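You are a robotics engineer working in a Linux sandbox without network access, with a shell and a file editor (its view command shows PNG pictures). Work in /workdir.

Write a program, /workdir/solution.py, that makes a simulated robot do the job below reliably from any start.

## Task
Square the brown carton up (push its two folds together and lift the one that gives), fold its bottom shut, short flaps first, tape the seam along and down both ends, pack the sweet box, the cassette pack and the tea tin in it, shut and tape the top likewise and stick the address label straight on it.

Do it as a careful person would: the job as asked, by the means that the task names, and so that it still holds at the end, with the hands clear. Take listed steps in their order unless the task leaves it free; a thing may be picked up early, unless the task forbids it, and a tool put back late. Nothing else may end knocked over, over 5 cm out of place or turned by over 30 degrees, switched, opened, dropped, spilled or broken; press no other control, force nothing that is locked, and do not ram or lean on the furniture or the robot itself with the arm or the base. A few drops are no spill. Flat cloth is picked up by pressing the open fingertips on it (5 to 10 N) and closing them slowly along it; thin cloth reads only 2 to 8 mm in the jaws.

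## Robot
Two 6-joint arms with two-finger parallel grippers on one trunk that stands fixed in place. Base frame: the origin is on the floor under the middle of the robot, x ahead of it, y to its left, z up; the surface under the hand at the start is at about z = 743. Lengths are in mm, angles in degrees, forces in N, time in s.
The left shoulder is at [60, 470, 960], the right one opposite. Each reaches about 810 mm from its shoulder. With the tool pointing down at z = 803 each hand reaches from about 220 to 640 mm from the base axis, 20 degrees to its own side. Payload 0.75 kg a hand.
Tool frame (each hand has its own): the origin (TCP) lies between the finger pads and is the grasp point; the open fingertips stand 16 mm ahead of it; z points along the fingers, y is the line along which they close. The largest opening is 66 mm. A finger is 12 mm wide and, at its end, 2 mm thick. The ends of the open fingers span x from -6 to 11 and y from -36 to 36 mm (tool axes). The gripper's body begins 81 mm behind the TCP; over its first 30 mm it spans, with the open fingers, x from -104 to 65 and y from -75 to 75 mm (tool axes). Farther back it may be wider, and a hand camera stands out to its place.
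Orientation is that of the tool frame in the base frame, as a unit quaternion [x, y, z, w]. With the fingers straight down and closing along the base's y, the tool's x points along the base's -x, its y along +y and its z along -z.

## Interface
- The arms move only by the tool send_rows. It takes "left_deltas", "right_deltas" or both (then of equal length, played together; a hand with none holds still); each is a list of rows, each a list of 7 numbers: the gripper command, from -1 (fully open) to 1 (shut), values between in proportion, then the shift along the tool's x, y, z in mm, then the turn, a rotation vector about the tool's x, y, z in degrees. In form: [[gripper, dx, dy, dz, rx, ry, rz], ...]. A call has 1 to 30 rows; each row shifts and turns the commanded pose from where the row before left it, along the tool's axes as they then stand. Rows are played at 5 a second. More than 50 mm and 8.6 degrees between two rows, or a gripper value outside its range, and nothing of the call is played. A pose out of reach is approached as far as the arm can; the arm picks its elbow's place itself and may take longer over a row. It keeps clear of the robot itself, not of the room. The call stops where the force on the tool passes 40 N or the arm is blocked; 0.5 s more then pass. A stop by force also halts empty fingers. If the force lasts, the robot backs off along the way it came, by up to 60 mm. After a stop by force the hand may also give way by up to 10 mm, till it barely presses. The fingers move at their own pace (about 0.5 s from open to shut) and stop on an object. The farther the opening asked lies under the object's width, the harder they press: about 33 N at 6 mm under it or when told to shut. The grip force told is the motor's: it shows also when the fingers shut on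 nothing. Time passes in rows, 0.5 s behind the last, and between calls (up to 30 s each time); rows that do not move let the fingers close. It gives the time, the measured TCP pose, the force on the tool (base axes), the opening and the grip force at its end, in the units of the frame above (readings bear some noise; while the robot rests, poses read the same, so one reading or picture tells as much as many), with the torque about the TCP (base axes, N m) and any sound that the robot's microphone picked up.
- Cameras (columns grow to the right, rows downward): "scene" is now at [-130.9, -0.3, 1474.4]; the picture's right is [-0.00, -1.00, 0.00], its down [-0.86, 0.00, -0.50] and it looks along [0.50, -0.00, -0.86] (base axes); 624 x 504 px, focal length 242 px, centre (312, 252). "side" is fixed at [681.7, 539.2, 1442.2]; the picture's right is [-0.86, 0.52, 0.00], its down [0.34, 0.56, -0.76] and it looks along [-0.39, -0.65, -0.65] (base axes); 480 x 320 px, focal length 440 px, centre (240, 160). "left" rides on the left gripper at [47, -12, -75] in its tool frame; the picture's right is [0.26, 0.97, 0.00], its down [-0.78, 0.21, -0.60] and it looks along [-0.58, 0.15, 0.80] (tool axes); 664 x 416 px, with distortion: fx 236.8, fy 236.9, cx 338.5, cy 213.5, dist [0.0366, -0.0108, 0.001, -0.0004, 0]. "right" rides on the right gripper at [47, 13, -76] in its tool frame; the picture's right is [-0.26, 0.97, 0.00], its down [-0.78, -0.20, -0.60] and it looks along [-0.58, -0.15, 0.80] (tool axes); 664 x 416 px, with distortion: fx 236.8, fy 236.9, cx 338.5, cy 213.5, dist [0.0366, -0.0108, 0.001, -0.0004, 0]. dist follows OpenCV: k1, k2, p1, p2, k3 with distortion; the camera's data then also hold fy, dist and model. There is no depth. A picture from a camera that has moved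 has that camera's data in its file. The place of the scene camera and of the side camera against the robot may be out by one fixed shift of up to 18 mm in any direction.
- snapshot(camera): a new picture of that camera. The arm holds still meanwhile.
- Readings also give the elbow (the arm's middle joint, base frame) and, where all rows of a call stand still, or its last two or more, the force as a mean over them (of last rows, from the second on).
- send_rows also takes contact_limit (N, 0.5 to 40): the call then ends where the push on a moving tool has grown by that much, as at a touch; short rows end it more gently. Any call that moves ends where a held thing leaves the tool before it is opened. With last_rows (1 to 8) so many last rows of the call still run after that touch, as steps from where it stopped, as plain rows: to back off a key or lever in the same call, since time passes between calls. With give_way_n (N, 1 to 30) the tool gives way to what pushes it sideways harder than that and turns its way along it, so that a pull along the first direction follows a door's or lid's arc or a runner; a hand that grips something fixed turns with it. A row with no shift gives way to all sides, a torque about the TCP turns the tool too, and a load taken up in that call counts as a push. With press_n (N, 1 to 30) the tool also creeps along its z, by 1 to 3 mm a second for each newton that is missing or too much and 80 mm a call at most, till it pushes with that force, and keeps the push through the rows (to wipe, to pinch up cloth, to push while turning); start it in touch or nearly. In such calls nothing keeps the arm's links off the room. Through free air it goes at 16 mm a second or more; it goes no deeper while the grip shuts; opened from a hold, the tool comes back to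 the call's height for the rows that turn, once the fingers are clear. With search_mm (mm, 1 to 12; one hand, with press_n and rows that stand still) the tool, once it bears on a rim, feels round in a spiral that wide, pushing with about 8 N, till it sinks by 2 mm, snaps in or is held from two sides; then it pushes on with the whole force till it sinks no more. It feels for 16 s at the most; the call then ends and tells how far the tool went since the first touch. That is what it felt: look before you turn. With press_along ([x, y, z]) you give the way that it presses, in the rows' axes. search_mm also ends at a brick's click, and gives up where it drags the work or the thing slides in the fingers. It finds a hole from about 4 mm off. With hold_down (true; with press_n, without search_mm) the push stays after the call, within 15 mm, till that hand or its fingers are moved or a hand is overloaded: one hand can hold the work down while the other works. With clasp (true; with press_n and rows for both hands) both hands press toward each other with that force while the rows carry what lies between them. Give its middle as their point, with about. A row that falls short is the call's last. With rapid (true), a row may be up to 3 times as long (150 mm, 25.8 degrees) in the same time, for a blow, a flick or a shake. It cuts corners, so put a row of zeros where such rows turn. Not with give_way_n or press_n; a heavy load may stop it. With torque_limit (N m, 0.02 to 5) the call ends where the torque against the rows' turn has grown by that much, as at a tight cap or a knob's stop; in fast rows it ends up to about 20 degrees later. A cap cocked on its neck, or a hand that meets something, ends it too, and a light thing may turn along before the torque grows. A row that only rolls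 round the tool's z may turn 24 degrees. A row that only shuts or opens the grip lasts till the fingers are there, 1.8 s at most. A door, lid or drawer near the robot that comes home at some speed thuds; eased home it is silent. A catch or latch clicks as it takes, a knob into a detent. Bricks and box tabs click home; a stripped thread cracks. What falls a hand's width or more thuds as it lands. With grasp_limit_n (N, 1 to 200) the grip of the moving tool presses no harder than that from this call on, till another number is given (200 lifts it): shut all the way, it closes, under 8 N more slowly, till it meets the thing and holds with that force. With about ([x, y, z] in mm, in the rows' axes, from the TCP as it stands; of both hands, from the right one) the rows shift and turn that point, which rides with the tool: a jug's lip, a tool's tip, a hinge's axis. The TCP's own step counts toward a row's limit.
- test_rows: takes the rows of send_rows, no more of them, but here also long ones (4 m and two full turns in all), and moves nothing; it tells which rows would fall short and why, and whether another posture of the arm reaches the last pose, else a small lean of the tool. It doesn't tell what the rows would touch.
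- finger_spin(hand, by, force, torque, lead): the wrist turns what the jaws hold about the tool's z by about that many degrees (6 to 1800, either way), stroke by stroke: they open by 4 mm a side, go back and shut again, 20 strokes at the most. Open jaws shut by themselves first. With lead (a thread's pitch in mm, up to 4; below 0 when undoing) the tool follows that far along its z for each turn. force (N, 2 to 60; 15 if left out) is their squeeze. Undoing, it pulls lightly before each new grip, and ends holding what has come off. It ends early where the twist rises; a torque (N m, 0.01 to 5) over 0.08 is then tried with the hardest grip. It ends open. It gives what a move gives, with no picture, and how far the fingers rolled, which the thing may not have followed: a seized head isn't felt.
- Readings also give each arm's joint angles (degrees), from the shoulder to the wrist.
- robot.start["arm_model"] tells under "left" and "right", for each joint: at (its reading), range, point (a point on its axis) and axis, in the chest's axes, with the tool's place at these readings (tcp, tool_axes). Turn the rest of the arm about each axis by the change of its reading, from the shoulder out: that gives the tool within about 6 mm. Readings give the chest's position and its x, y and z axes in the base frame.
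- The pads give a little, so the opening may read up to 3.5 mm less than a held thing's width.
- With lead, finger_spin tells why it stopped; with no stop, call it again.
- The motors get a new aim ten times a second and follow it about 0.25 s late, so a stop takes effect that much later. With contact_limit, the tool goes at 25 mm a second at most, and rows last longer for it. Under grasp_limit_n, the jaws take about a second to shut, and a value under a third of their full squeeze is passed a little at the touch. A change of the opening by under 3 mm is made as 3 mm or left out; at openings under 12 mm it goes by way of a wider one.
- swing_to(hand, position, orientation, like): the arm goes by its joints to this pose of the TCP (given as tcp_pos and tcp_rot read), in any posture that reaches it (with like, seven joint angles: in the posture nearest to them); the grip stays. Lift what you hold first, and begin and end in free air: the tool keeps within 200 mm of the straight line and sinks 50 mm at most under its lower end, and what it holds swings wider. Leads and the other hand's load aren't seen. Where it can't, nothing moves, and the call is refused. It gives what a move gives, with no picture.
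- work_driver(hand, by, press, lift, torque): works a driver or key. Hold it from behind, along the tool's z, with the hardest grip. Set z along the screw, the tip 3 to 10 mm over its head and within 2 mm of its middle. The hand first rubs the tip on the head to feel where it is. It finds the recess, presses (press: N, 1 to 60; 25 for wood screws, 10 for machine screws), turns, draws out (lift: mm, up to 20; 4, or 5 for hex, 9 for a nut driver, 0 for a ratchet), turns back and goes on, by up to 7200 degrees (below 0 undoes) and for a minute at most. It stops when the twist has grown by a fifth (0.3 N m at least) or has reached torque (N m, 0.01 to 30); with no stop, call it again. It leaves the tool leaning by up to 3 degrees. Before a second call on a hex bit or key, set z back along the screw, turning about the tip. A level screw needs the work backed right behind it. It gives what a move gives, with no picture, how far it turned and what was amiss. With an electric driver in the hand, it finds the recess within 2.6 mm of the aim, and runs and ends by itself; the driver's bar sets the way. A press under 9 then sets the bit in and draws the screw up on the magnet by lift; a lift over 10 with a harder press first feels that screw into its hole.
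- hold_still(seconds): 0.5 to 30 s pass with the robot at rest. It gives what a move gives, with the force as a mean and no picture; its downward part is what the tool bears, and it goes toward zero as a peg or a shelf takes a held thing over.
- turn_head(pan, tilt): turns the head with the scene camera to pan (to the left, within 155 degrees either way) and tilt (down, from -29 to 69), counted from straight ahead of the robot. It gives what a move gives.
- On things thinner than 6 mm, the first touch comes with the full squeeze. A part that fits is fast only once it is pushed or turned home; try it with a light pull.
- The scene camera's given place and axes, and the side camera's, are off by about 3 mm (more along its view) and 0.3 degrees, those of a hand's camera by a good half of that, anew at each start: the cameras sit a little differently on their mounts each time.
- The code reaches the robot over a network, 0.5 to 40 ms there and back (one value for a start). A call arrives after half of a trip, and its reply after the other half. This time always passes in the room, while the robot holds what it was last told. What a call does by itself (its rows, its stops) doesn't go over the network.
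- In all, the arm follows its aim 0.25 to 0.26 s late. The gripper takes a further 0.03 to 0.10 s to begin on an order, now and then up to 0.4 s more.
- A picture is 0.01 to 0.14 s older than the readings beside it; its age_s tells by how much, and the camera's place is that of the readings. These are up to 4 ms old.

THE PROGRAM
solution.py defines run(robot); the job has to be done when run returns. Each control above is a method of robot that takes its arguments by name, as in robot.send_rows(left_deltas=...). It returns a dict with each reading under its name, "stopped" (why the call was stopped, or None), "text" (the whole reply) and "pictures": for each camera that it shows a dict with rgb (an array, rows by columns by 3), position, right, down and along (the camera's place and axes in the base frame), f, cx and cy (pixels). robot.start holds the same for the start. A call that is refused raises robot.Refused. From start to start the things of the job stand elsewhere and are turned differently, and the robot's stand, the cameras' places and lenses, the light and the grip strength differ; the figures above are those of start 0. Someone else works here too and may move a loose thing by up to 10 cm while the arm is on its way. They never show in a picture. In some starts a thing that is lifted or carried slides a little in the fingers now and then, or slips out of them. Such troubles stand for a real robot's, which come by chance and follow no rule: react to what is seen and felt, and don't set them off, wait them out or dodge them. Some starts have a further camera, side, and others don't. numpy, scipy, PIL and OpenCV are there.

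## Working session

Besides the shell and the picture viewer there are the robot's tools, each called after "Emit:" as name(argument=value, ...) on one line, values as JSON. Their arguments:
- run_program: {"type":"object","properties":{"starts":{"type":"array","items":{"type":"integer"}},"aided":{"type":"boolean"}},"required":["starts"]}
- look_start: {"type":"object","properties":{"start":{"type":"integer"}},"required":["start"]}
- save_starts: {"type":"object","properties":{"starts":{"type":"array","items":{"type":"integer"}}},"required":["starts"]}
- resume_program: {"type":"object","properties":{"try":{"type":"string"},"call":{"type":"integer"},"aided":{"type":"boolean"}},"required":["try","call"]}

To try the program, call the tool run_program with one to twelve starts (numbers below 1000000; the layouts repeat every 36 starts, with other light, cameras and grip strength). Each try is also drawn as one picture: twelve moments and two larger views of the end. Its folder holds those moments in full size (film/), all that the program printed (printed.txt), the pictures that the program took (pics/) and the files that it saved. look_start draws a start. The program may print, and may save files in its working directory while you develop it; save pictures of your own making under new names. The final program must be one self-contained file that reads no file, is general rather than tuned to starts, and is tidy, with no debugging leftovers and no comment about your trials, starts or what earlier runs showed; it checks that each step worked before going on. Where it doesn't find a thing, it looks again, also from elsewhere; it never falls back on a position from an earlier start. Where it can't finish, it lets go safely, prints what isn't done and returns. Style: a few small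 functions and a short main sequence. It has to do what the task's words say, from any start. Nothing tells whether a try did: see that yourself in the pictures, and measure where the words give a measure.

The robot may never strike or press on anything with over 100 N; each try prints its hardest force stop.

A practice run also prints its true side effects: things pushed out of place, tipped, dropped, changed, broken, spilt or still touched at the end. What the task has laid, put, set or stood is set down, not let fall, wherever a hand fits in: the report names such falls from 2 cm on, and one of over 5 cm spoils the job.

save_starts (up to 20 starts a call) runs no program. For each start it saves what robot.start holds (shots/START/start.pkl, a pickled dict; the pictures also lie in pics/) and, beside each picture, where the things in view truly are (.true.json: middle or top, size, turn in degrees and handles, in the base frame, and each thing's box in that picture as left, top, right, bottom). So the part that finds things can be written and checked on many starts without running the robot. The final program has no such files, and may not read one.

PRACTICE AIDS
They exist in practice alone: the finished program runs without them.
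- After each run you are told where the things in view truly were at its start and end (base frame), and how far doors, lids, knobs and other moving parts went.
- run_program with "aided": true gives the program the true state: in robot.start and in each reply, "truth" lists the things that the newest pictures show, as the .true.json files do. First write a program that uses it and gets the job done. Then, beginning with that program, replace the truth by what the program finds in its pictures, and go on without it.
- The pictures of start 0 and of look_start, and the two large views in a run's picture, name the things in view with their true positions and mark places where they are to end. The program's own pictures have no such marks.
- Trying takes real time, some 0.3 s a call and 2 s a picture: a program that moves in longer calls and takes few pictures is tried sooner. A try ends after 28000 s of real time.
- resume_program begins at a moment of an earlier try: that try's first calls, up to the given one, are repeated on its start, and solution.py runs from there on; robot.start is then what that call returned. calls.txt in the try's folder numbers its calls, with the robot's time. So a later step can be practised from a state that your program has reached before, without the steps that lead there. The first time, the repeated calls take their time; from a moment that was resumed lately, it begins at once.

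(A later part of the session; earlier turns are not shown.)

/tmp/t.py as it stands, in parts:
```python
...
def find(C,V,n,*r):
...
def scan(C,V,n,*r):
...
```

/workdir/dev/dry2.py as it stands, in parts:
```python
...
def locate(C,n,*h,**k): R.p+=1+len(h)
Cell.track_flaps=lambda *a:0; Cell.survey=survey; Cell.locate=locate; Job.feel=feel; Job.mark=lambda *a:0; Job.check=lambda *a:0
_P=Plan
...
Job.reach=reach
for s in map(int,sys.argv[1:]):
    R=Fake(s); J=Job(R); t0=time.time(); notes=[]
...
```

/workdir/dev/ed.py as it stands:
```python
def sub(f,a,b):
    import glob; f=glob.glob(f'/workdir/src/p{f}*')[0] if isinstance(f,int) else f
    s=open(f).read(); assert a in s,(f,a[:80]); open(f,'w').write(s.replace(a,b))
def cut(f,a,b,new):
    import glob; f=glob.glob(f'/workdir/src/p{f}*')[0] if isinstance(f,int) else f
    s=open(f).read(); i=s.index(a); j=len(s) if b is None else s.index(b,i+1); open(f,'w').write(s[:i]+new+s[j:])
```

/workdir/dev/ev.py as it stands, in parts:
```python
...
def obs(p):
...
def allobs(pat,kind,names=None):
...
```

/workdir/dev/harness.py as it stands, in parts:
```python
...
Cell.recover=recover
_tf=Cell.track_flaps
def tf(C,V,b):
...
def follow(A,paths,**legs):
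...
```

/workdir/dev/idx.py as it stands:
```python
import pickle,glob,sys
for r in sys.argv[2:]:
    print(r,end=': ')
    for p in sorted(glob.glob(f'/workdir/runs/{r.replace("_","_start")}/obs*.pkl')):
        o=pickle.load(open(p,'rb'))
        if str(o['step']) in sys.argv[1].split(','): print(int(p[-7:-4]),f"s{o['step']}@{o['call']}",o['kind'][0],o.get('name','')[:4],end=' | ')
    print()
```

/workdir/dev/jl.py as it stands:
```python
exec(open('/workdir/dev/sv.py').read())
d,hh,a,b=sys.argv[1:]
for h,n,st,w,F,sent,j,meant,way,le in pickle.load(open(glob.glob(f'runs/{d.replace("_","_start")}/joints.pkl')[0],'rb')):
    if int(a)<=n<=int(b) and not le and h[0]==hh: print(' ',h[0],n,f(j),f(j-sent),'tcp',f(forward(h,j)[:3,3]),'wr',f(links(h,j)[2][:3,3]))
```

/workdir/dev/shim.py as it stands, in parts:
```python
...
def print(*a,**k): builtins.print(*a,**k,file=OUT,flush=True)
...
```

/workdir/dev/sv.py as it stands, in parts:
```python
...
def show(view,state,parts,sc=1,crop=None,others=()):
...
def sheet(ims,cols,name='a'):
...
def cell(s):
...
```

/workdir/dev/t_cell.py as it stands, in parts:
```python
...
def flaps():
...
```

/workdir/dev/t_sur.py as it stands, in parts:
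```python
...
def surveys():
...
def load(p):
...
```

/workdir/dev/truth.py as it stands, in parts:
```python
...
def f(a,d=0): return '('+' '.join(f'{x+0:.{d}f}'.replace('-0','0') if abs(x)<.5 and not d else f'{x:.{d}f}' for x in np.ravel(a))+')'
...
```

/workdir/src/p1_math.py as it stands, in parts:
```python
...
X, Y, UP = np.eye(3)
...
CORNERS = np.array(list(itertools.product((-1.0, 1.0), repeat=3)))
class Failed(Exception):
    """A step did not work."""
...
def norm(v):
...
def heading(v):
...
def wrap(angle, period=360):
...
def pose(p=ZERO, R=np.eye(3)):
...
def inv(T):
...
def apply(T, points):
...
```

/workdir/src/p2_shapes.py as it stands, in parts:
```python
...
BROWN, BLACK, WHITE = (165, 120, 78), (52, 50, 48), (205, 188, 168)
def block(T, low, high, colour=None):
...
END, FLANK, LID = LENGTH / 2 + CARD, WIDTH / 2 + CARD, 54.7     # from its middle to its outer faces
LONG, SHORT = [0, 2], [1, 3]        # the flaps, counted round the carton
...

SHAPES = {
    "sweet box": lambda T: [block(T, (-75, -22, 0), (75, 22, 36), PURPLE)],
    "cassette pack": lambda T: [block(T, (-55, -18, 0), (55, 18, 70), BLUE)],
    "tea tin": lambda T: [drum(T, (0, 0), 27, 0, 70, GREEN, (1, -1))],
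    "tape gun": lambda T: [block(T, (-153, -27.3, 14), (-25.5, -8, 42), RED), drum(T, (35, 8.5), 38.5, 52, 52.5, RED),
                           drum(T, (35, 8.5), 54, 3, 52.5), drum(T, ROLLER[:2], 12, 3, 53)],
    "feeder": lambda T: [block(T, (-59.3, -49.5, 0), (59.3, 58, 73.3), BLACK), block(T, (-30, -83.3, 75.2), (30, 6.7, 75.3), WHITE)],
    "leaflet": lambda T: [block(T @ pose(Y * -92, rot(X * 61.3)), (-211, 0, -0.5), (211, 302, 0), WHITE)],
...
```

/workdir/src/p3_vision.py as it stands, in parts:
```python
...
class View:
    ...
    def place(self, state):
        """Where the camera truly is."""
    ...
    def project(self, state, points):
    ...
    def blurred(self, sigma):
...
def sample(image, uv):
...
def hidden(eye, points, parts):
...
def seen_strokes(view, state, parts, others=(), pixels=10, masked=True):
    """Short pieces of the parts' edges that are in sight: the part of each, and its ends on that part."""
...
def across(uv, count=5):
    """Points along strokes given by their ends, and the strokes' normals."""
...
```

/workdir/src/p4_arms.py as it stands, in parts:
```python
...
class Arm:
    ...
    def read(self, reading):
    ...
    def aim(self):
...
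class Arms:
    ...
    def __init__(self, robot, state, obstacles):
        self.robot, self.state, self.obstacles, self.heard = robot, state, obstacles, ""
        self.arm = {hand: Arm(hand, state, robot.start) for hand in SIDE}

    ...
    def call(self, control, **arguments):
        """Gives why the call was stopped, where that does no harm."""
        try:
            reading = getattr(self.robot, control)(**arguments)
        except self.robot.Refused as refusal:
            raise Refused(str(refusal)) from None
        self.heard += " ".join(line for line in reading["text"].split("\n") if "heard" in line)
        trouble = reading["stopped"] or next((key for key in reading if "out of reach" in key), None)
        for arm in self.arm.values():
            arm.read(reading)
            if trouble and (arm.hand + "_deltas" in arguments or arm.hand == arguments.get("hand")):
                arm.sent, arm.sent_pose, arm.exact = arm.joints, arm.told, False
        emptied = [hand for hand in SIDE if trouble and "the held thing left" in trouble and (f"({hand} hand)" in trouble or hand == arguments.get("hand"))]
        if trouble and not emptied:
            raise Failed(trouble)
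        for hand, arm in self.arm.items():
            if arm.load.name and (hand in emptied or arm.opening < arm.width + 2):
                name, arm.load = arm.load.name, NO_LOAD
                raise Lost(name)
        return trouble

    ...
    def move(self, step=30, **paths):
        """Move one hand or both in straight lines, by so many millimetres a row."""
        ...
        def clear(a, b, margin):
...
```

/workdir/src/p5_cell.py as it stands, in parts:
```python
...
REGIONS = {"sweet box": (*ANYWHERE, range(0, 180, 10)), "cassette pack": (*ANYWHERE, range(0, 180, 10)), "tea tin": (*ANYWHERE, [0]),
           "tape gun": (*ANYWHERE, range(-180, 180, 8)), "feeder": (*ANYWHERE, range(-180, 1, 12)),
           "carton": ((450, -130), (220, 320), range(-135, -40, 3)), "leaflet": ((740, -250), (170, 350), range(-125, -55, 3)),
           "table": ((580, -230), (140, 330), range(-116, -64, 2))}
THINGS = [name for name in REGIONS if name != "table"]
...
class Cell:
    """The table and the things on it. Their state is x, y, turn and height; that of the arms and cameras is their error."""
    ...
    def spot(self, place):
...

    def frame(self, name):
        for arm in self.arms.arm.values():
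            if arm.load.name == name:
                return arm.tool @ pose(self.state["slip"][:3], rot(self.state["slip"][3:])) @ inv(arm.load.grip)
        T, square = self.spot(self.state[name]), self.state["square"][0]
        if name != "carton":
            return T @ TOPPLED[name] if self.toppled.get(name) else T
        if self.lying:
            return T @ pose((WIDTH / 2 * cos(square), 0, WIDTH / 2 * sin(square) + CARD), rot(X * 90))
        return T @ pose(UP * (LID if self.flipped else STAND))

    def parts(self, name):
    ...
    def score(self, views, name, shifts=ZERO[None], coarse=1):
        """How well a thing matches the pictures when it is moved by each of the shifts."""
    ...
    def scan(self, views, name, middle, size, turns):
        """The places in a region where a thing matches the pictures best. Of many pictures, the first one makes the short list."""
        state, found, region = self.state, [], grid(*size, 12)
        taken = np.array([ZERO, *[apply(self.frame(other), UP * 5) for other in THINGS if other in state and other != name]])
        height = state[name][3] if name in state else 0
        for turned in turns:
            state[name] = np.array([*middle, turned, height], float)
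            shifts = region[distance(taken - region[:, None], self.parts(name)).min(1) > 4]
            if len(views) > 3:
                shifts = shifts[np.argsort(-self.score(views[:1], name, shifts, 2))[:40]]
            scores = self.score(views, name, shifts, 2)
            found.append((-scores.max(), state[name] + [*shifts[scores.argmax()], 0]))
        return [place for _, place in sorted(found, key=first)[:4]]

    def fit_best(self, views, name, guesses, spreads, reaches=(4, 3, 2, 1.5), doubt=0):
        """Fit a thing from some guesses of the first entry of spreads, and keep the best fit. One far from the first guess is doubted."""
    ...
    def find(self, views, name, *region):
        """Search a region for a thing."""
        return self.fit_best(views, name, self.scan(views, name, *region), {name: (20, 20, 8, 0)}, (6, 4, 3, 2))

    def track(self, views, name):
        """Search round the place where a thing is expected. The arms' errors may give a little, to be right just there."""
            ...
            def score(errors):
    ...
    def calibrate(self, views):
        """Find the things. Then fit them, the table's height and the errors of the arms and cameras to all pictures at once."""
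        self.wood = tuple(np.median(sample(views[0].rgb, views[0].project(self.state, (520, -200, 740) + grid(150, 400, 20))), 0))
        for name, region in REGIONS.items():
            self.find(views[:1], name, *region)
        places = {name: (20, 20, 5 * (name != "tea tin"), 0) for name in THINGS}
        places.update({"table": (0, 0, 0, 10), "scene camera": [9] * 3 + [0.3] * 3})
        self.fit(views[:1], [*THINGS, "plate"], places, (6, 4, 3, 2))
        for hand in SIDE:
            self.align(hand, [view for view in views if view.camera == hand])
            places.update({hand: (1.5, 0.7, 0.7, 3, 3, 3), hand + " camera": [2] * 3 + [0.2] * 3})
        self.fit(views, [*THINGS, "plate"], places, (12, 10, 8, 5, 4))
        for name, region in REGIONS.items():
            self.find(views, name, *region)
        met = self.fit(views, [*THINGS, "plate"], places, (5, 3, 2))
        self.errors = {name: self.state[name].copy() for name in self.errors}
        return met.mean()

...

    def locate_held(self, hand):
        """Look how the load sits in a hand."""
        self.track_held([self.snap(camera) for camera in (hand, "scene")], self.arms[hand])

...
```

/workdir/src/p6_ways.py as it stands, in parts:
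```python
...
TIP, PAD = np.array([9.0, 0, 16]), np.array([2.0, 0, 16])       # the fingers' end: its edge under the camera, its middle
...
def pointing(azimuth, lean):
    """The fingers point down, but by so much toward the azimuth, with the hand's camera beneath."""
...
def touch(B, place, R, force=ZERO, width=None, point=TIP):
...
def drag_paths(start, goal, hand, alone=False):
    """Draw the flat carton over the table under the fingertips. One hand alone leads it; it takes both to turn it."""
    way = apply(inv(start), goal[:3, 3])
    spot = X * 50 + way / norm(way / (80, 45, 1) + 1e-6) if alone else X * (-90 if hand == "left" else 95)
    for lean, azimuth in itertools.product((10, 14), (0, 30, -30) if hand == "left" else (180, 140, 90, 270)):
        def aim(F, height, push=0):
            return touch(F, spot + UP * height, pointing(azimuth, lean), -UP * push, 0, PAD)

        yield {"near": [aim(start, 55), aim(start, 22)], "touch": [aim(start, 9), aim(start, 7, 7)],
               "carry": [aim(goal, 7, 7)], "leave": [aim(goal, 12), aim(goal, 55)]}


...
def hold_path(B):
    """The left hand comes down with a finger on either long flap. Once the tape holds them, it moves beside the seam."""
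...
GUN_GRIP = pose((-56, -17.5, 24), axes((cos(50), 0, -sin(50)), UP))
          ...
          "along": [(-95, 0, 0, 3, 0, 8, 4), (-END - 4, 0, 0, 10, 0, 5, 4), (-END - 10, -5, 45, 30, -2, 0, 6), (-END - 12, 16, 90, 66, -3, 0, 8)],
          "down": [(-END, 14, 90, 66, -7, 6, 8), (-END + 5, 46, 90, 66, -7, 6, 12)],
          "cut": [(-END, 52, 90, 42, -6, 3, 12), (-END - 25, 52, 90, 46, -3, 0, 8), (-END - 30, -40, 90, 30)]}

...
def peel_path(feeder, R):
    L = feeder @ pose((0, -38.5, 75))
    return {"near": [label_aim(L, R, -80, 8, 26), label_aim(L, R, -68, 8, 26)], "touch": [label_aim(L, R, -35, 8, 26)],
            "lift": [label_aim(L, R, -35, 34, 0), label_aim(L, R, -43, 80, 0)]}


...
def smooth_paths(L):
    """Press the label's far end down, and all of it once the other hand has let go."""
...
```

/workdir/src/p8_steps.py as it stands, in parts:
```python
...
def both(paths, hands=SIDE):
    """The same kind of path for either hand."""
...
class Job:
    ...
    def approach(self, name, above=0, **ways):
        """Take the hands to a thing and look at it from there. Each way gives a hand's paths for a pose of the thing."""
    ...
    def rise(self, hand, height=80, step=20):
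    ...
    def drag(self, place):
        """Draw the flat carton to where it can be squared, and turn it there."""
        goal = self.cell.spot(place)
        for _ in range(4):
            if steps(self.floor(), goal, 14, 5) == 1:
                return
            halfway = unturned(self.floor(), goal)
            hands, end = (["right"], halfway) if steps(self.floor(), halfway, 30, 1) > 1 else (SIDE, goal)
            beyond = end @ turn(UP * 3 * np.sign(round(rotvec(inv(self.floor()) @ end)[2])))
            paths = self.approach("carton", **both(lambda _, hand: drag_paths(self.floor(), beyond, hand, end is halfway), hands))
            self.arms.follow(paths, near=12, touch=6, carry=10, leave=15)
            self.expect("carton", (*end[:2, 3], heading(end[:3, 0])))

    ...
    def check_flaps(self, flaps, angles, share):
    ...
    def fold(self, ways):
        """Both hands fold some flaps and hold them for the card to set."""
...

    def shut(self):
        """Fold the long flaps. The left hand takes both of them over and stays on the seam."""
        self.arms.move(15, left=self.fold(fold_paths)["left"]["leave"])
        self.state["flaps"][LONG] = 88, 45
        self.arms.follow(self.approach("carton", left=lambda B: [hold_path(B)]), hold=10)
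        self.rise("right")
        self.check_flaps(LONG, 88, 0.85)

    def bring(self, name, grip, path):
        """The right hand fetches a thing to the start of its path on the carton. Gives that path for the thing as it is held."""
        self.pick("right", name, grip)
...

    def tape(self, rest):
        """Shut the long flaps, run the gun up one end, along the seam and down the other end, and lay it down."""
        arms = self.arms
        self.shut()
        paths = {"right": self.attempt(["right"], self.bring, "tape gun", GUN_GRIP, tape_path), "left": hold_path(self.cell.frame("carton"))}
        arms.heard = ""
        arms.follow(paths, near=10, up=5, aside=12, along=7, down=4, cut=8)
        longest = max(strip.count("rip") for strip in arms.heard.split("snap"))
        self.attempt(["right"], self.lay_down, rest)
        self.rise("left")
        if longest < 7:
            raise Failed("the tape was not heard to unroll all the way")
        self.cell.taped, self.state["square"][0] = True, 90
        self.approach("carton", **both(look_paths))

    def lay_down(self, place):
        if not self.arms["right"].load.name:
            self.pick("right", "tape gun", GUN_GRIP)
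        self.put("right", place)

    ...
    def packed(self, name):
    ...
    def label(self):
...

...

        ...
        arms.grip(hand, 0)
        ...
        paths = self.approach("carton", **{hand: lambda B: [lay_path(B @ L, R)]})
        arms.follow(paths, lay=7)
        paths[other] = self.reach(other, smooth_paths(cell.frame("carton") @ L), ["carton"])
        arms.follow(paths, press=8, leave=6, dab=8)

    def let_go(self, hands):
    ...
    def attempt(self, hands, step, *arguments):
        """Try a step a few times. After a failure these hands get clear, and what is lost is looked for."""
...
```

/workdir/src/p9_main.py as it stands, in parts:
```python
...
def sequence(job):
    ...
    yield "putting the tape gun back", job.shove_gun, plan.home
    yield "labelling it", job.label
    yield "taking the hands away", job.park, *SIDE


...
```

```bash
cd /workdir && cat > /tmp/t2.py <<'E'
exec(open('/workdir/dev/t_sur.py').read())
s=24; V,T=load(surveys()[s]); C=cell(s); S,C.wood=pickle.load(open(f'/tmp/S{s}.pkl','rb')); C.state.update(S); S=C.state
P=[(422,-131,-92),(426,-130,-93),(418,-136,-90),(234,74,-93),(604,-143,-93),(589,-68,-88),(354,-70,-90),(402,-82,-90)]
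def es(K,pw):
    def edge_score(view, uv, sigma):
        points, normal = across(uv, 3)
        reach, image = normal[..., None, :] * (0.5 + sigma), view.blurred(sigma)
        steps = sample(image, points + reach) - sample(image, points - reach)
        mean = steps.mean(-2)
        strength = np.maximum(norm(mean) - 0.8 * norm(steps - mean[..., None, :]).mean(-1), 0)
        return strength**pw / (strength**pw + K**pw)
    return edge_score
for K,pw in((.08,1),(.03,1),(.03,2),(.015,2)):
    edge_score=es(K,pw)
    for W,c in((V[:1],2),(V[:1],1),(V,2),(V,1)):
        o=[]
        for p in P: S['carton']=np.array([*p,0.]); o.append(C.score(W,'carton',coarse=c)[0])
        print(K,pw,len(W),c,f(o,2))
S['carton']=np.array([422,-131,-92,0.])
sheet([show(v,S,C.parts('carton'),.6) for v in V[1:] if len(seen_strokes(v,S,C.parts('carton'))[0])>50][:6],3)
E
OMP_NUM_THREADS=1 timeout 300 python3 /tmp/t2.py
```

```text
0.08 1 1 2 (0.26 0.31 0.24 0.31 0.26 0.26 0.26 0.28)
0.08 1 1 1 (0.37 0.38 0.34 0.28 0.28 0.29 0.17 0.22)
0.08 1 17 2 (0.79 0.87 0.78 1.03 0.79 0.82 0.66 0.81)
0.08 1 17 1 (1.32 1.20 1.23 0.52 0.98 0.70 0.45 0.44)
0.03 1 1 2 (0.37 0.44 0.36 0.41 0.38 0.37 0.36 0.41)
0.03 1 1 1 (0.52 0.52 0.47 0.39 0.39 0.40 0.27 0.34)
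0.03 1 17 2 (1.22 1.34 1.21 1.39 1.14 1.22 0.97 1.26)
0.03 1 17 1 (1.83 1.69 1.72 0.83 1.34 1.06 0.76 0.74)
0.03 2 1 2 (0.39 0.46 0.36 0.44 0.38 0.39 0.36 0.42)
0.03 2 1 1 (0.58 0.58 0.52 0.42 0.41 0.42 0.26 0.34)
0.03 2 17 2 (1.26 1.42 1.26 1.49 1.18 1.28 0.96 1.26)
0.03 2 17 1 (2.00 1.81 1.85 0.79 1.40 1.05 0.65 0.64)
0.015 2 1 2 (0.49 0.57 0.46 0.49 0.50 0.48 0.45 0.52)
0.015 2 1 1 (0.68 0.67 0.60 0.50 0.49 0.50 0.37 0.45)
0.015 2 17 2 (1.66 1.84 1.64 1.72 1.47 1.61 1.27 1.70)
0.015 2 17 1 (2.36 2.21 2.22 1.10 1.70 1.39 1.02 0.96)
```

View /workdir/v/a.png

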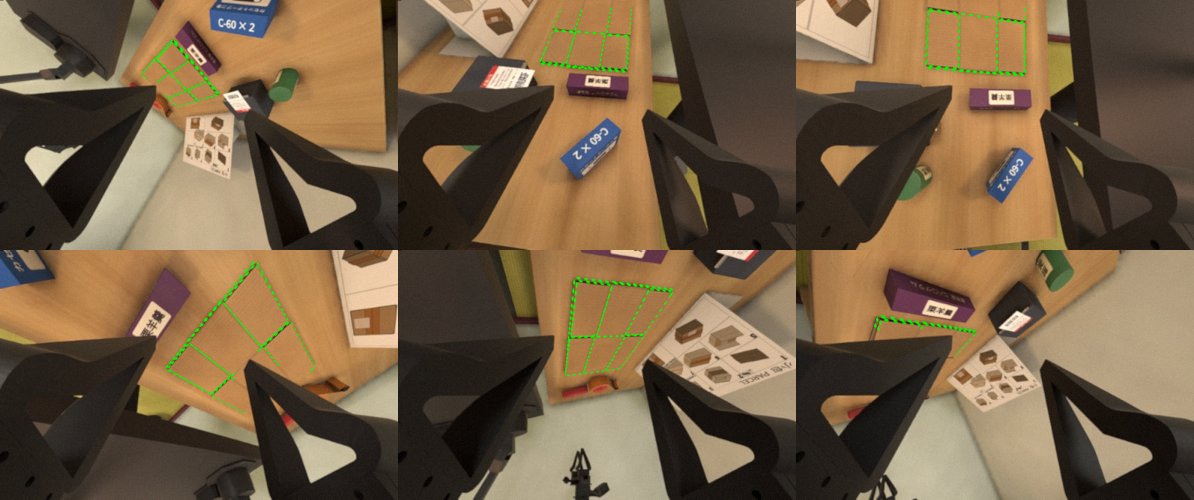

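```bash
cd /workdir && python3 - <<'E'
import sys; sys.path.insert(0,'dev')
from ed import *
sub(5,'''            if len(views) > 3:
                shifts = shifts[np.argsort(-self.score(views[:1], name, shifts, 2))[:40]]
            scores = self.score(views, name, shifts, 2)
            found.append((-scores.max(), state[name] + [*shifts[scores.argmax()], 0]))
''','''            rough = self.score(views if len(views) <= 3 else views[:1], name, shifts, 2)
            short = np.argsort(-rough)[:40]
            shifts = (shifts[short, None] + 3 * CORNERS[::2] * (1, 1, 0)).reshape(-1, 3)
            scores = np.repeat(rough[short], 4) + self.score(views, name, shifts, 1.15)
            found.append((-scores.max(), state[name] + [*shifts[scores.argmax()], 0]))
''')
sub(5,'''        """Search a region for a thing."""
        return self.fit_best(views, name, self.scan(views, name, *region), {name: (20, 20, 8, 0)}, (6, 4, 3, 2))''','''        """Search a region for a thing."""
        return self.fit_best(views, name, self.scan(views, name, *region), {name: (20, 20, 8, 0)})''')
sub(5,'''        for name, region in REGIONS.items():
            self.find(views, name, *region)
''','''        for name in THINGS:
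            if name == "carton" or self.score(views, name)[0] < 0.6:
                self.find(views, name, *REGIONS[name])
        self.find(views[:1], "table", *REGIONS["table"])
''')
E
cat dev/t_loc.py; (OMP_NUM_THREADS=1 timeout 300 python3 /tmp/t.py 24 ) & OMP_NUM_THREADS=1 timeout 500 python3 dev/t_loc.py 092_start19 80; wait
```

```text
exec(open('/workdir/dev/ev.py').read())
import collections
S=collections.defaultdict(list); t0=time.time(); rnd=np.random.default_rng(1); D=float(sys.argv[2]); N=0
for o,C,V in allobs(sys.argv[1],'locate'):
    n=o['name']; a=rnd.uniform(0,360); C.state[n][:3]+=D*np.array([cos(a),sin(a),rnd.uniform(-.1,.1)])*rnd.uniform(.3,1); N+=1
    sc=C.track(V,n); E=errs(C,o); e=E[n]; e[2]*=n!='tea tin'
    nu=max(norm((forward(v.camera,v.joints[v.camera]+C.state[v.camera])-forward(v.camera,v.joints[v.camera]+C.errors[v.camera]))[:3,3]) for v in V[1:]) if len(V)>1 else 0
    S[n[:5]].append((norm(e[:2]),abs(e[2]),abs(E.get('square',[0])[0]),np.abs(E.get('flaps',0)).max(),nu,sc))
    if norm(e[:2])>9 or abs(e[2])>3 or np.abs(E.get('flaps',0)).max()>12 or sc<.33 or nu>6: print(o['id'],o['step'],n[:4],*map(f,E.values()),f(sc,2),f(nu))
for k,v in sorted(S.items()): print(k,len(v),f(np.median(v,0),1),f(np.max(v,0)[:5]),f(np.min(v,0)[5:],2))
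print((time.time()-t0)/N)
sweet box 1 (0.45) (379 64 1 0) (373 61 0) 0.8
cassette pack 1 (0.42) (369 238 51 0) (364 234 50) 0.9
tea tin 1 (0.48) (565 241 0 0) (560 238 -143) 0.1
tape gun 1 (0.52) (430 -512 8 0) (424 -522 8) 5.7
feeder 1 (0.65) (595 113 -91 0) (590 110 -92) 2.7
(351 -73 -90 0) (357 -73 -93 0) (429 -133 -96 0) (597 -61 -87 0)
carton 1 (0.35) (428 -125 -94 0) (422 -131 -92) 14.2
leaflet 1 (0.70) (761 -232 -92 0) (758 -236 -92) 3.1
table 1 (0.57) (585 -186 -92 741) (nan nan nan) 1.2
(423 -139 -93 0) (417 -139 -90 0) (423 -139 -96 0) (417 -139 -87 0)
carton 17 (1.36) (422 -136 -93 0) (422 -131 -92) 42.4
table 1 (0.56) (564 -191 -92 739) (nan nan nan) 1.2
(array([1.4]), array([0.3])) [1.3] [2.7]
092_19/8 3 swee (-1 7 3 0) (0.52) (1)
092_19/19 8 cart (-2) (1 -10 -1 -10) (1 2 3 0) (0.48) (1)
092_19/20 9 cart (0) (1 -14 -28 -8) (-1 3 -0 0) (0.54) (2)
092_19/24 10 cart (-0) (-1 -14 -0 -10) (-0 4 0 0) (0.65) (2)
092_19/30 10 cart (0) (1 -16 3 2) (1 1 -1 0) (0.62) (1)
092_19/31 11 cart (0) (1 -16 3 2) (1 1 -0 0) (0.55) (2)
092_19/32 11 cart (0) (1 -15 3 3) (-2 6 2 0) (0.52) (2)
092_19/33 12 cart (0) (1 -15 3 3) (-1 4 1 0) (0.58) (1)
carto 34 (3.0 0.4 0.3 3.8 2.0 0.5) (7 3 2 28 5) (0.42)
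casse 4 (2.1 0.2 0.0 0.0 1.7 0.6) (5 0 0 0 3) (0.57)
feede 1 (8.0 0.5 0.0 0.0 0.6 0.7) (8 1 0 0 1) (0.75)
sweet 4 (2.8 0.5 0.0 0.0 1.0 0.5) (7 3 0 0 3) (0.34)
tape  6 (5.6 0.6 0.0 0.0 1.5 0.7) (6 1 0 0 2) (0.54)
tea t 4 (1.9 0.0 0.0 0.0 0.7 0.5) (4 0 0 0 2) (0.44)
2.0704583851796277
```

```bash
cd /workdir && python3 dev/jl.py 090_0 r 117 125;  python3 dev/jl.py 092_0 r 128 150;  python3 dev/obm.py 3 0.6 090_0/14 092_0/15:s 092_0/14 092_0/17:s
```

```text
  r 117 (-33 9 127 -4 44 -34) (-0 2 0 -0 0 -0) tcp (319 -650 832) wr (322 -642 1031)
  r 118 (42 16 121 8 34 -44) (-0 -0 0 -0 0 0) tcp (326 -206 812) wr (313 -238 1009)
  r 121 (43 22 122 9 28 -45) (0 0 -0 -1 0 1) tcp (321 -205 778) wr (310 -236 975)
  r 122 (43 23 122 10 26 -48) (0 -2 -0 -0 1 0) tcp (322 -204 769) wr (310 -237 966)
  r 123 (43 30 108 8 34 -44) (0 -2 1 0 0 0) tcp (368 -164 769) wr (356 -195 966)
  r 124 (43 26 107 6 40 -43) (0 2 1 0 -0 -1) tcp (366 -167 801) wr (357 -194 999)
  r 129 (-10 -35 124 -2 69 1) (-1 1 -1 1 0 -2) tcp (304 -519 1057) wr (234 -500 1243)
  r 131 (43 16 122 8 33 -44) (-0 0 0 -0 0 0) tcp (324 -205 812) wr (311 -237 1009)
  r 134 (43 21 123 9 27 -47) (-0 0 -0 -0 0 0) tcp (320 -205 779) wr (307 -237 976)
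  r 135 (43 23 123 11 26 -48) (-0 -2 -0 0 1 -0) tcp (319 -205 770) wr (308 -238 966)
  r 136 (43 30 108 8 33 -45) (0 -2 1 0 0 -0) tcp (367 -163 769) wr (354 -195 966)
  r 137 (43 26 107 6 40 -43) (0 2 1 0 -0 -0) tcp (365 -165 801) wr (355 -193 999)
  r 141 (-8 -35 126 -4 68 3) (0 1 0 0 -0 -1) tcp (304 -518 1051) wr (235 -496 1237)
  r 144 (38 12 128 9 32 -51) (-0 0 -0 -0 0 1) tcp (321 -247 814) wr (308 -278 1011)
  r 148 (38 17 130 12 25 -54) (-0 -0 -0 -1 -0 1) tcp (316 -246 781) wr (302 -279 977)
  r 149 (38 19 130 14 23 -56) (-0 -2 -0 -0 1 0) tcp (314 -246 770) wr (303 -279 967)
```

View /workdir/v/a.png

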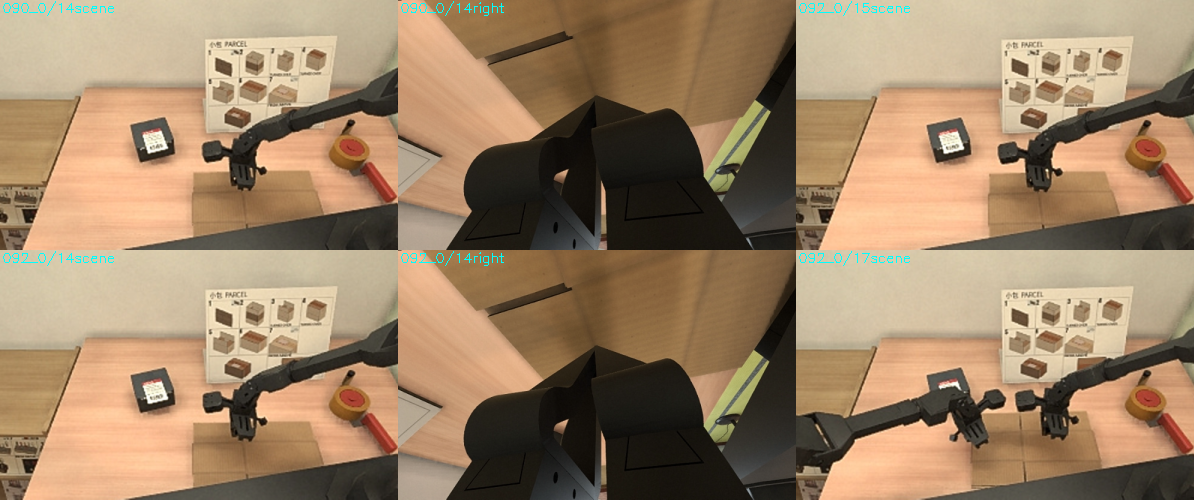

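```bash
cd /workdir && python3 - <<'E'
import sys; sys.path.insert(0,'dev')
from ed import *
sub(6,"return touch(F, spot + UP * height, pointing(azimuth, lean), -UP * push, 0, PAD)","return touch(F, spot + UP * (height + np.interp(spot[0], (-110, 40), (7, 12))), pointing(azimuth, lean), -UP * push, 0, PAD)")
sub(6,'''{"near": [aim(start, 55), aim(start, 22)], "touch": [aim(start, 9), aim(start, 7, 7)],
               "carry": [aim(goal, 7, 7)], "leave": [aim(goal, 12), aim(goal, 55)]}''','''{"near": [aim(start, 45), aim(start, 12)], "touch": [aim(start, 0), aim(start, -1, 6)],
               "carry": [aim(goal, -1, 6)], "leave": [aim(goal, 3), aim(goal, 45)]}''')
sub(8,"near=12, touch=6, carry=10, leave=15","near=12, touch=3, carry=8, leave=15")
E
cat > /tmp/t3.py <<'E'
exec(open('/workdir/dev/ev.py').read())
ims=[]
for a in ('092_11/31','092_11/62','092_19/30','092_19/61'):
    o,C,V=obs(a); C.state.update(o['after']['state']); B=C.frame('carton'); rows=[]
    for v in V:
        s=np.arange(-END-100,END+100,2.); w=np.arange(-70,71,2.)
        P=np.stack(np.broadcast_arrays(np.clip(s,-END,END),w[:,None],LID-np.maximum(np.abs(s)-END,0)),-1)
        uv=v.project(C.state,apply(B,P)); im=sample(v.blurred(.7),uv); c=2*np.log(im[...,0]/im[...,2]); c=c-np.median(c[np.abs(w)>45],0)
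        m=sample(v.clear(C.state),uv)
        ims.append(np.vstack([sample(v.rgb,uv)*m[...,None],np.repeat(np.clip(60+c*250,0,255).astype(np.uint8)[...,None],3,2)]).repeat(2,1)[:,:])
sheet(ims,3)
E
OMP_NUM_THREADS=1 timeout 100 python3 /tmp/t3.py
```

```text
(no output)
```

View /workdir/v/a.png

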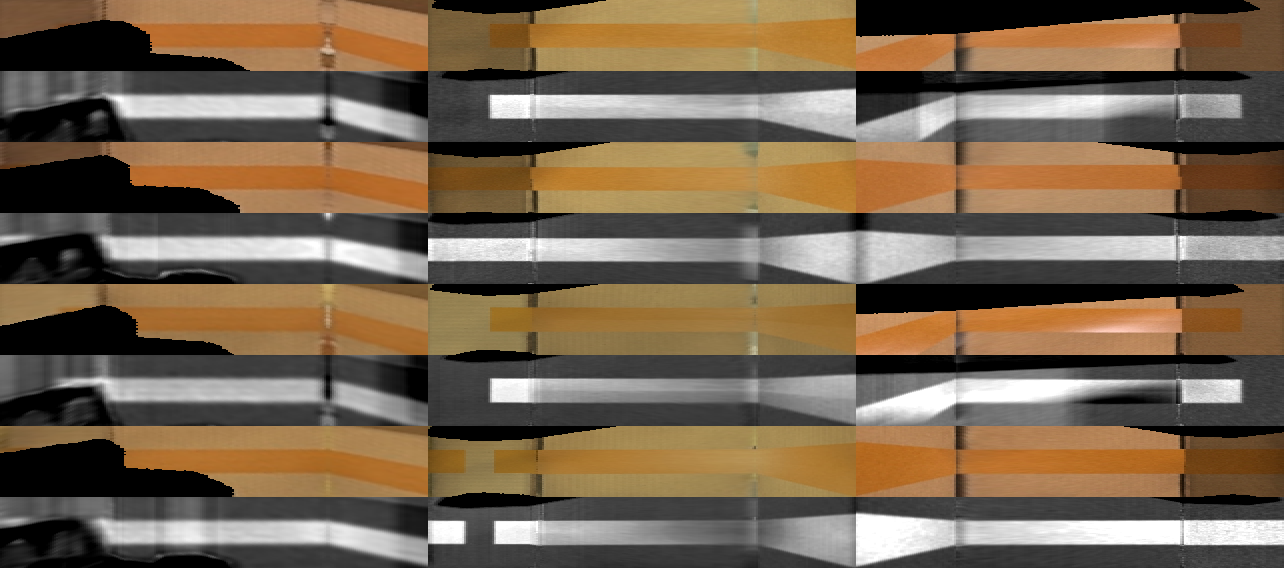

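```bash
cd /workdir && cat > /tmp/t4.py <<'E'
exec(open('/workdir/dev/ev.py').read())
best=[]
for o,C,V in allobs('09[02]_start1[179]','locate'):
    C.state.update(o['after']['state']); p=C.parts('leaflet')[0]
    for v in V[1:]:
        g=np.stack(np.broadcast_arrays(np.arange(-211,211,10.),np.arange(50,-151,-10.)[:,None],0),-1); P=apply(p.T,g)
        m=sample(v.clear(C.state),v.project(C.state,P))*~hidden(v.place(C.state)[:3,3],P,C.parts('carton')+C.parts('tape gun'))
        uv=v.project(C.state,P); a=np.abs(np.cross(np.gradient(uv,axis=0),np.gradient(uv,axis=1)))
        best.append((np.sum(m*np.sqrt(a)),o['id'],v,C,p))
    best=sorted(best,key=lambda b:-b[0])[:2]
ims=[]
for k,i,v,C,p in best:
    g=np.stack(np.broadcast_arrays(np.arange(-211,211,.7),np.arange(151,-151,-.7)[:,None],0),-1); ims.append(sample(v.rgb,v.project(C.state,apply(p.T,g))))
sheet(ims,2)
E
OMP_NUM_THREADS=1 timeout 200 python3 /tmp/t4.py 2>&1 | grep -v -i "deprec\|np.cross"
```

```text
(no output)
```

View /workdir/v/a.png

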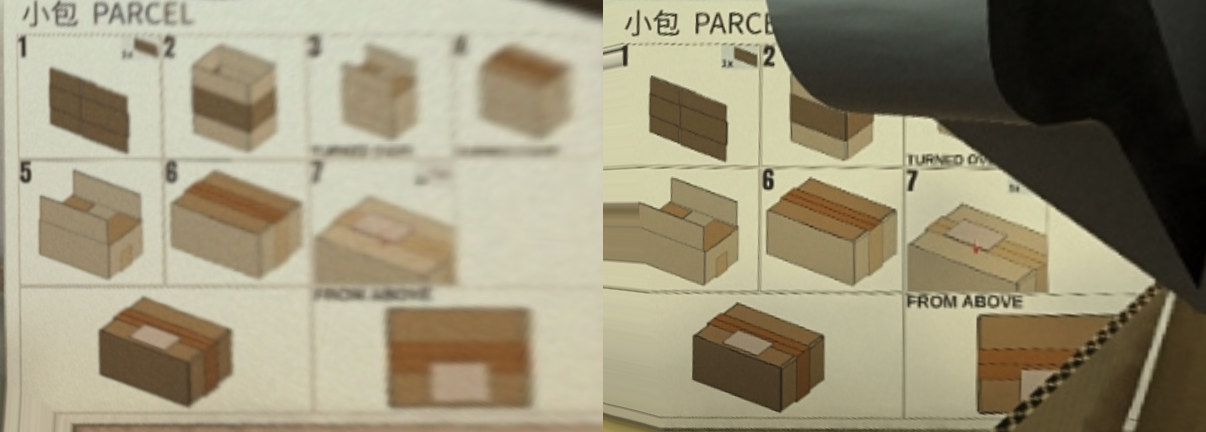

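```bash
cd /workdir; python3 - <<'E'
import sys; sys.path.insert(0,'dev')
from ed import *
sub(5,'''    def locate_held(self''','''    def tape_gaps(self):
        """How far from the seam's middle, along it and on down the ends, the newest pictures show no tape. It is redder than the card."""
        B, way = self.frame("carton"), np.arange(-END - 52, END + 53, 2)
        down, seen = np.maximum(np.abs(way) - END, 0), np.abs(np.abs(way) - END) < 9
        points = np.stack(np.broadcast_arrays(np.clip(way, -END, END), np.c_[[-12, 12, -50, -38, 38, 50]], LID - down), -1)
        for view in self.views:
            uv, eye = view.project(self.state, apply(B, points)), inv(B) @ view.place(self.state)
            red = np.log(sample(view.blurred(0.7), uv)) @ (2, 0, -2)
            in_sight = sample(view.clear(self.state), uv)[2:].any(0) & ((down == 0) | (np.sign(way) * eye[0, 3] > END))
            seen |= in_sight & (red[:2].min(0) - red[2:].max(0) > 0.2)
        return np.abs(way[~seen])

    def locate_held(self''')
sub(4,"self.robot, self.state, self.obstacles, self.heard = robot, state, obstacles, \"\"","self.robot, self.state, self.obstacles = robot, state, obstacles")
sub(4,'''        self.heard += " ".join(line for line in reading["text"].split("\\n") if "heard" in line)
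''','')
cut(8,"    def shut(self):","    def bring(",'''    def shut(self):
        """Fold the long flaps. The left hand takes both of them over and stays on the seam."""
        if not self.cell.taped:
            self.arms.move(15, left=self.fold(fold_paths)["left"]["leave"])
            self.state["flaps"][LONG] = 88, 45
        self.arms.follow(self.approach("carton", left=lambda B: [hold_path(B)]), hold=10)
        self.rise("right")
        self.check_flaps(LONG, 88, 0.85)

''')
cut(8,"    def tape(self","    def lay_down(",'''    def tape(self, rest):
        """Shut the long flaps, run the gun up one end, along the seam and down the other end, and lay it down."""
        cell = self.cell
        self.shut()
        paths = {"right": self.attempt(["right"], self.bring, "tape gun", GUN_GRIP, tape_path), "left": hold_path(cell.frame("carton"))}
        self.arms.follow(paths, near=10, up=5, aside=12, along=7, down=4, cut=8)
        self.attempt(["right"], self.lay_down, rest)
        self.rise("left")
        cell.taped, self.state["square"][0] = True, 90
        self.approach("carton", **both(look_paths))
        gaps = cell.tape_gaps()
        if (gaps < END).sum() > 85:
            cell.taped, self.state["flaps"][LONG] = False, 50
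        if len(gaps):
            raise Failed("the tape has gaps")

''')
sub(6,'''"down": [(-END, 14, 90, 66, -7, 6, 8), (-END + 5, 46, 90, 66, -7, 6, 12)],
          "cut": [(-END, 52, 90, 42, -6, 3, 12), (-END - 25, 52, 90, 46, -3, 0, 8),''','''"down": [(-END, 14, 90, 66, -7, 7, 6), (-END + 6, 61, 90, 64, -7, 7, 8)],
          "cut": [(-END, 63, 90, 42, -6, 3, 8), (-END - 25, 58, 90, 46, -3, 0, 8),''')
sub('dev/harness.py',"_tf=Cell.track_flaps","""_tg=Cell.tape_gaps
def tg(C):
    g=_tg(C)
    if len(g): print('[gaps',len(g),f(g[[0,-1]]-END),end='] ')
    return g
Cell.tape_gaps=tg
_tf=Cell.track_flaps""")
sub('dev/dry2.py',"Cell.survey=survey;","Cell.tape_gaps=lambda C:np.zeros(0); Cell.survey=survey;")
E
cat > /tmp/t3.py <<'E'
exec(open('/workdir/dev/ev.py').read())
for a in ('092_11/31','092_11/62','092_19/30','092_19/61'):
    o,C,V=obs(a); C.state.update(o['after']['state']); C.views=V; print(a,f(C.tape_gaps()-END))
E
OMP_NUM_THREADS=1 timeout 100 python3 /tmp/t3.py; python3 dev/idx.py 21 092_11 092_19 090_7; python3 dev/obm.py 4 0.45 092_11/64 092_11/65 092_19/63 092_19/64 090_7/68 090_7/69
```

```text
092_11/31 (52 50 48 46 44 42 40)
092_11/62 ()
092_19/30 (52 50 48 46 44 42 40)
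092_19/61 (52 50 48 46 44 42 40 38 36)
092_11: 64 s21@467 l feed | 65 s21@476 l cart | 
092_19: 63 s21@457 l feed | 64 s21@466 l cart | 
090_7: 69 s21@481 l feed | 70 s21@488 l cart | 
```

View /workdir/v/a.png

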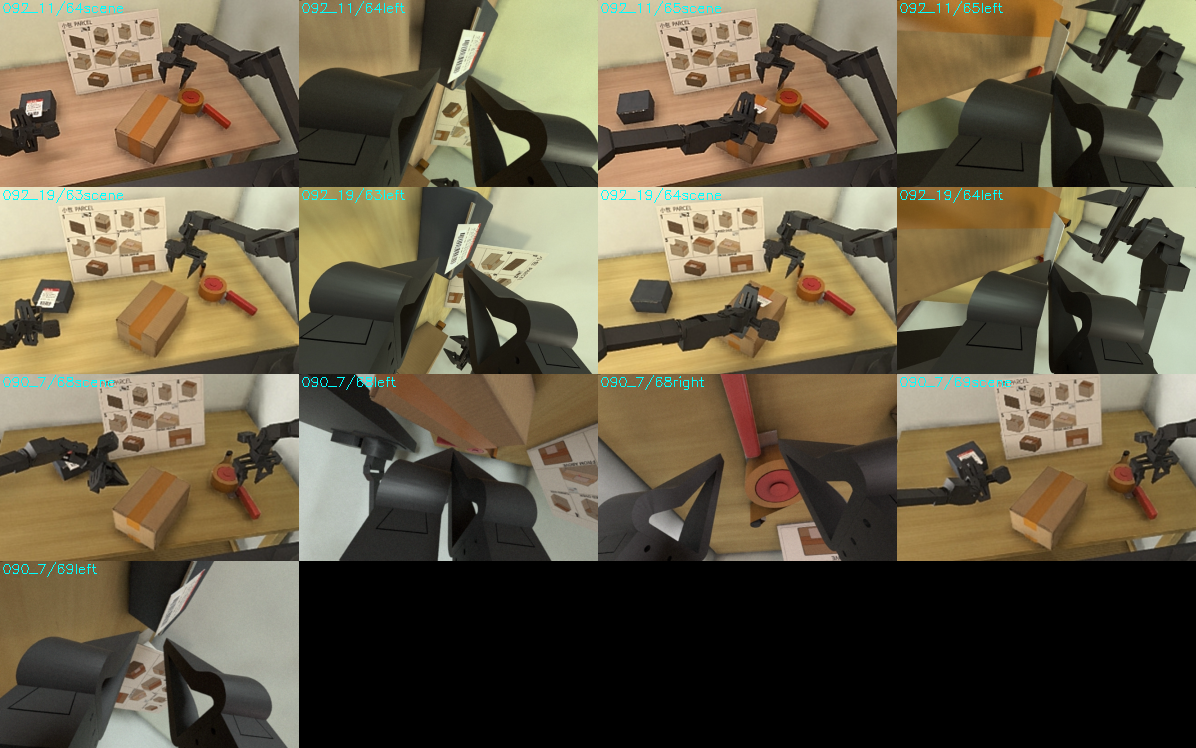

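```bash
cd /workdir && python3 - <<'E'
import sys; sys.path.insert(0,'dev')
from ed import *
sub(2,'''    "feeder": lambda T: [block(T, (-59.3, -49.5, 0), (59.3, 58, 73.3), BLACK), block(T, (-30, -83.3, 75.2), (30, 6.7, 75.3), WHITE)],''',
'''    "label": lambda T: [block(T, (-30, -45, 0.2), (30, 45, 0.3), WHITE)],
    "feeder": lambda T: [block(T, (-59.3, -49.5, 0), (59.3, 58, 73.3), BLACK), *SHAPES["label"](T @ OFFERED)],''')
sub(2,"SHAPES = {","OFFERED = pose((0, -38.4, 75))      # the label on its feeder\nSHAPES = {")
sub(6,"L = feeder @ pose((0, -38.5, 75))","L = feeder @ OFFERED")
sub(5,"    def frame(self, name):",'''    def place(self, T):
        return np.array([*T[:2, 3], heading(T[:3, 0]), T[2, 3] - self.state["table"][3]])

    def frame(self, name):''')
sub(8,'''        arms.follow(paths, lay=7)
        paths[other] = self.reach(other, smooth_paths(cell.frame("carton") @ L), ["carton"])
        arms.follow(paths, press=8, leave=6, dab=8)
''','''        self.state["label"] = cell.place(cell.frame("feeder") @ OFFERED)
        if cell.score(cell.views, "label")[0] > 0.4:
            raise Failed("the label stays on its feeder")
        self.state["label"] = cell.place(cell.frame("carton") @ L)
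        arms.follow(paths, lay=7)
        paths[other] = self.reach(other, smooth_paths(cell.frame("label")), ["carton"])
        arms.follow(paths, press=8, leave=6, dab=8)

    def check_label(self):
        self.approach("carton", **both(look_paths))
        found = self.cell.track(self.cell.views, "label") > 0.25
        if not (found and self.packed("label") and abs(wrap(self.state["label"][2] - self.state["carton"][2], 90)) < 6):
            raise Failed("the label is not straight on the carton")
''')
sub(9,'''    yield "labelling it", job.label
''','''    yield "labelling it", job.label
    yield "labelling it", job.check_label
''')
E
python3 dev/mont.py v/a.png 3 0.85 $(for n in 10 12 15 3 9 21; do echo shots/$n/pics/*scene.png:90,80,560,340; done); python3 - <<'E'
import pickle,numpy as np
for n in (10,12,15,3,9,21,31):
    S=pickle.load(open(f'/workdir/dev/st/L{n}.pkl','rb')); print(n,*[k[:4]+str(S[k][:3].round().astype(int).tolist()).replace(' ','') for k in('table','leaflet','feeder','carton','tape gun','sweet box')])
E
```

```text
(1197, 442)Traceback (most recent call last):
  File "<stdin>", line 3, in <module>
FileNotFoundError: [Errno 2] No such file or directory: '/workdir/dev/st/L10.pkl'
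```

View /workdir/v/a.png

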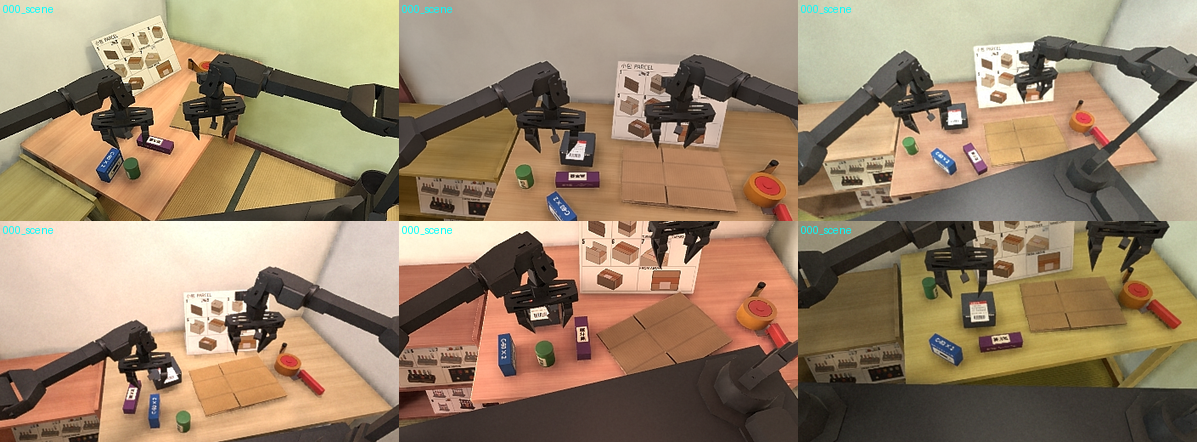

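```bash
cd /workdir && python3 - <<'E'
import sys; sys.path.insert(0,'dev')
from ed import *
sub('dev/dry2.py',"Cell.survey=survey;","Cell.score=lambda *a:[0]; Cell.track=lambda *a:1; Cell.survey=survey;")
sub('dev/dry2.py',"for s in map(int,sys.argv[1:]):","if os.environ.get('X'): exec(open(os.environ['X']).read())\nfor s in map(int,sys.argv[1:]):")
import pickle,numpy as np
for n in (12,15,3,9,21,31):
    S=pickle.load(open(f'/workdir/dev/st/L{n}.pkl','rb')); print(n,*[k[:4]+str(S[k][:3].round().astype(int).tolist()).replace(' ','') for k in('table','leaflet','feeder','carton','tape gun','sweet box')]); P=pickle.load(open(f'/tmp/plan{n}.pkl','rb')); print('   ',*[P[k].round() for k in('gun','square','tape')])
E
cat > /tmp/x1.py <<'E'
_sh=Job.shelving
def sh(J,n,spot):
    r=_sh(J,n,spot); print('  ',n,spot,f(r[0]),r[2],f(r[3][:3,2],2),f(r[4])); return r
Job.shelving=sh
E
X=/tmp/x1.py OMP_NUM_THREADS=1 timeout 200 python3 dev/dry2.py 12 1 6
```

```text
12 tabl[555,-275,-92] leaf[745,-317,-97] feed[581,34,-96] cart[492,-234,-96] tape[370,-583,-7] swee[455,33,91]
    [ 420. -583.   -7.] [ 355. -105.  -82.] [ 410. -160.  -40.]
15 tabl[498,-396,-101] leaf[684,-475,-101] feed[572,-109,-101] cart[369,-318,-101] tape[309,-705,-1] swee[319,-130,11]
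    [ 309. -705.   -1.] [ 330. -155.  -90.] [ 385. -135.  -50.]
3 tabl[569,-331,-89] leaf[783,-363,-94] feed[562,-26,-77] cart[474,-254,-84] tape[493,-612,11] swee[475,122,168]
    [ 493. -612.   11.] [ 330. -180.  -90.] [ 360. -185.  -30.]
9 tabl[514,-393,-98] leaf[631,-397,-105] feed[523,-17,-96] cart[302,-318,-73] tape[287,-727,-6] swee[380,-128,-10]
    [ 287. -727.   -6.] [ 330. -130.  -90.] [ 360. -210.  -30.]
21 tabl[665,-215,-78] leaf[832,-141,-75] feed[517,35,-83] cart[586,-251,-83] tape[590,-603,27] swee[389,-47,100]
    [ 590. -603.   27.] [ 380. -155.  -82.] [ 410. -160.  -30.]
31 tabl[543,-357,-97] leaf[736,-426,-97] feed[603,-67,-97] cart[462,-309,-113] tape[377,-679,3] swee[381,-94,-5]
    [ 377. -679.    3.] [ 355. -130.  -98.] [ 385. -185.  -40.]
   sweet box [ 50 -80] (-5) right (0.57 0.00 -0.82) (50 -80 -30 97)
   cassette pack [ 50 -80] (12) left (0.00 0.00 -1.00) (50 -80 0 97)
   tea tin [ 50 -80] (12) left (0.00 0.00 -1.00) (50 -80 0 97)
   sweet box [50 75] (-5) right (0.57 0.00 -0.82) (50 75 0 97)
   tea tin [50 75] (12) left (0.00 0.00 -1.00) (50 75 0 97)
   sweet box [-50   0] (-7) right (-0.57 0.00 -0.82) (-50 0 30 97)
12 FAIL 3 shelve the right hand does not get at the sweet box (8 6 6) shelve/r:-5 shelve/r:-7 ['shelve111', 'put79', 'reach22']
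   sweet box [ 50 -80] (2) left (-0.57 0.00 -0.82) (50 -80 180 92)
   cassette pack [ 50 -80] (11) left (0.00 0.00 -1.00) (50 -80 0 92)
   tea tin [ 50 -80] (12) left (0.00 0.00 -1.00) (50 -80 0 92)
   sweet box [50 75] (2) left (-0.57 0.00 -0.82) (50 75 210 92)
   cassette pack [50 75] (11) left (0.00 0.00 -1.00) (50 75 0 92)
   sweet box [-50   0] (1) left (0.34 0.00 -0.94) (-50 0 30 92)
1 ok (11 5 8) shelve/l:-4 label/l:-1 12
   sweet box [ 50 -80] (2) left (-0.57 0.00 -0.82) (50 -80 180 100)
   cassette pack [ 50 -80] (6) left (0.00 0.00 -1.00) (50 -80 0 100)
   tea tin [ 50 -80] (6) left (0.00 0.00 -1.00) (50 -80 0 100)
   sweet box [50 75] (2) left (-0.57 0.00 -0.82) (50 75 210 100)
   cassette pack [50 75] (12) left (0.00 0.00 -1.00) (50 75 0 100)
   sweet box [-50   0] (1) left (0.34 0.00 -0.94) (-50 0 30 100)
6 ok (10 6 5) shelve/l:-4 8
```

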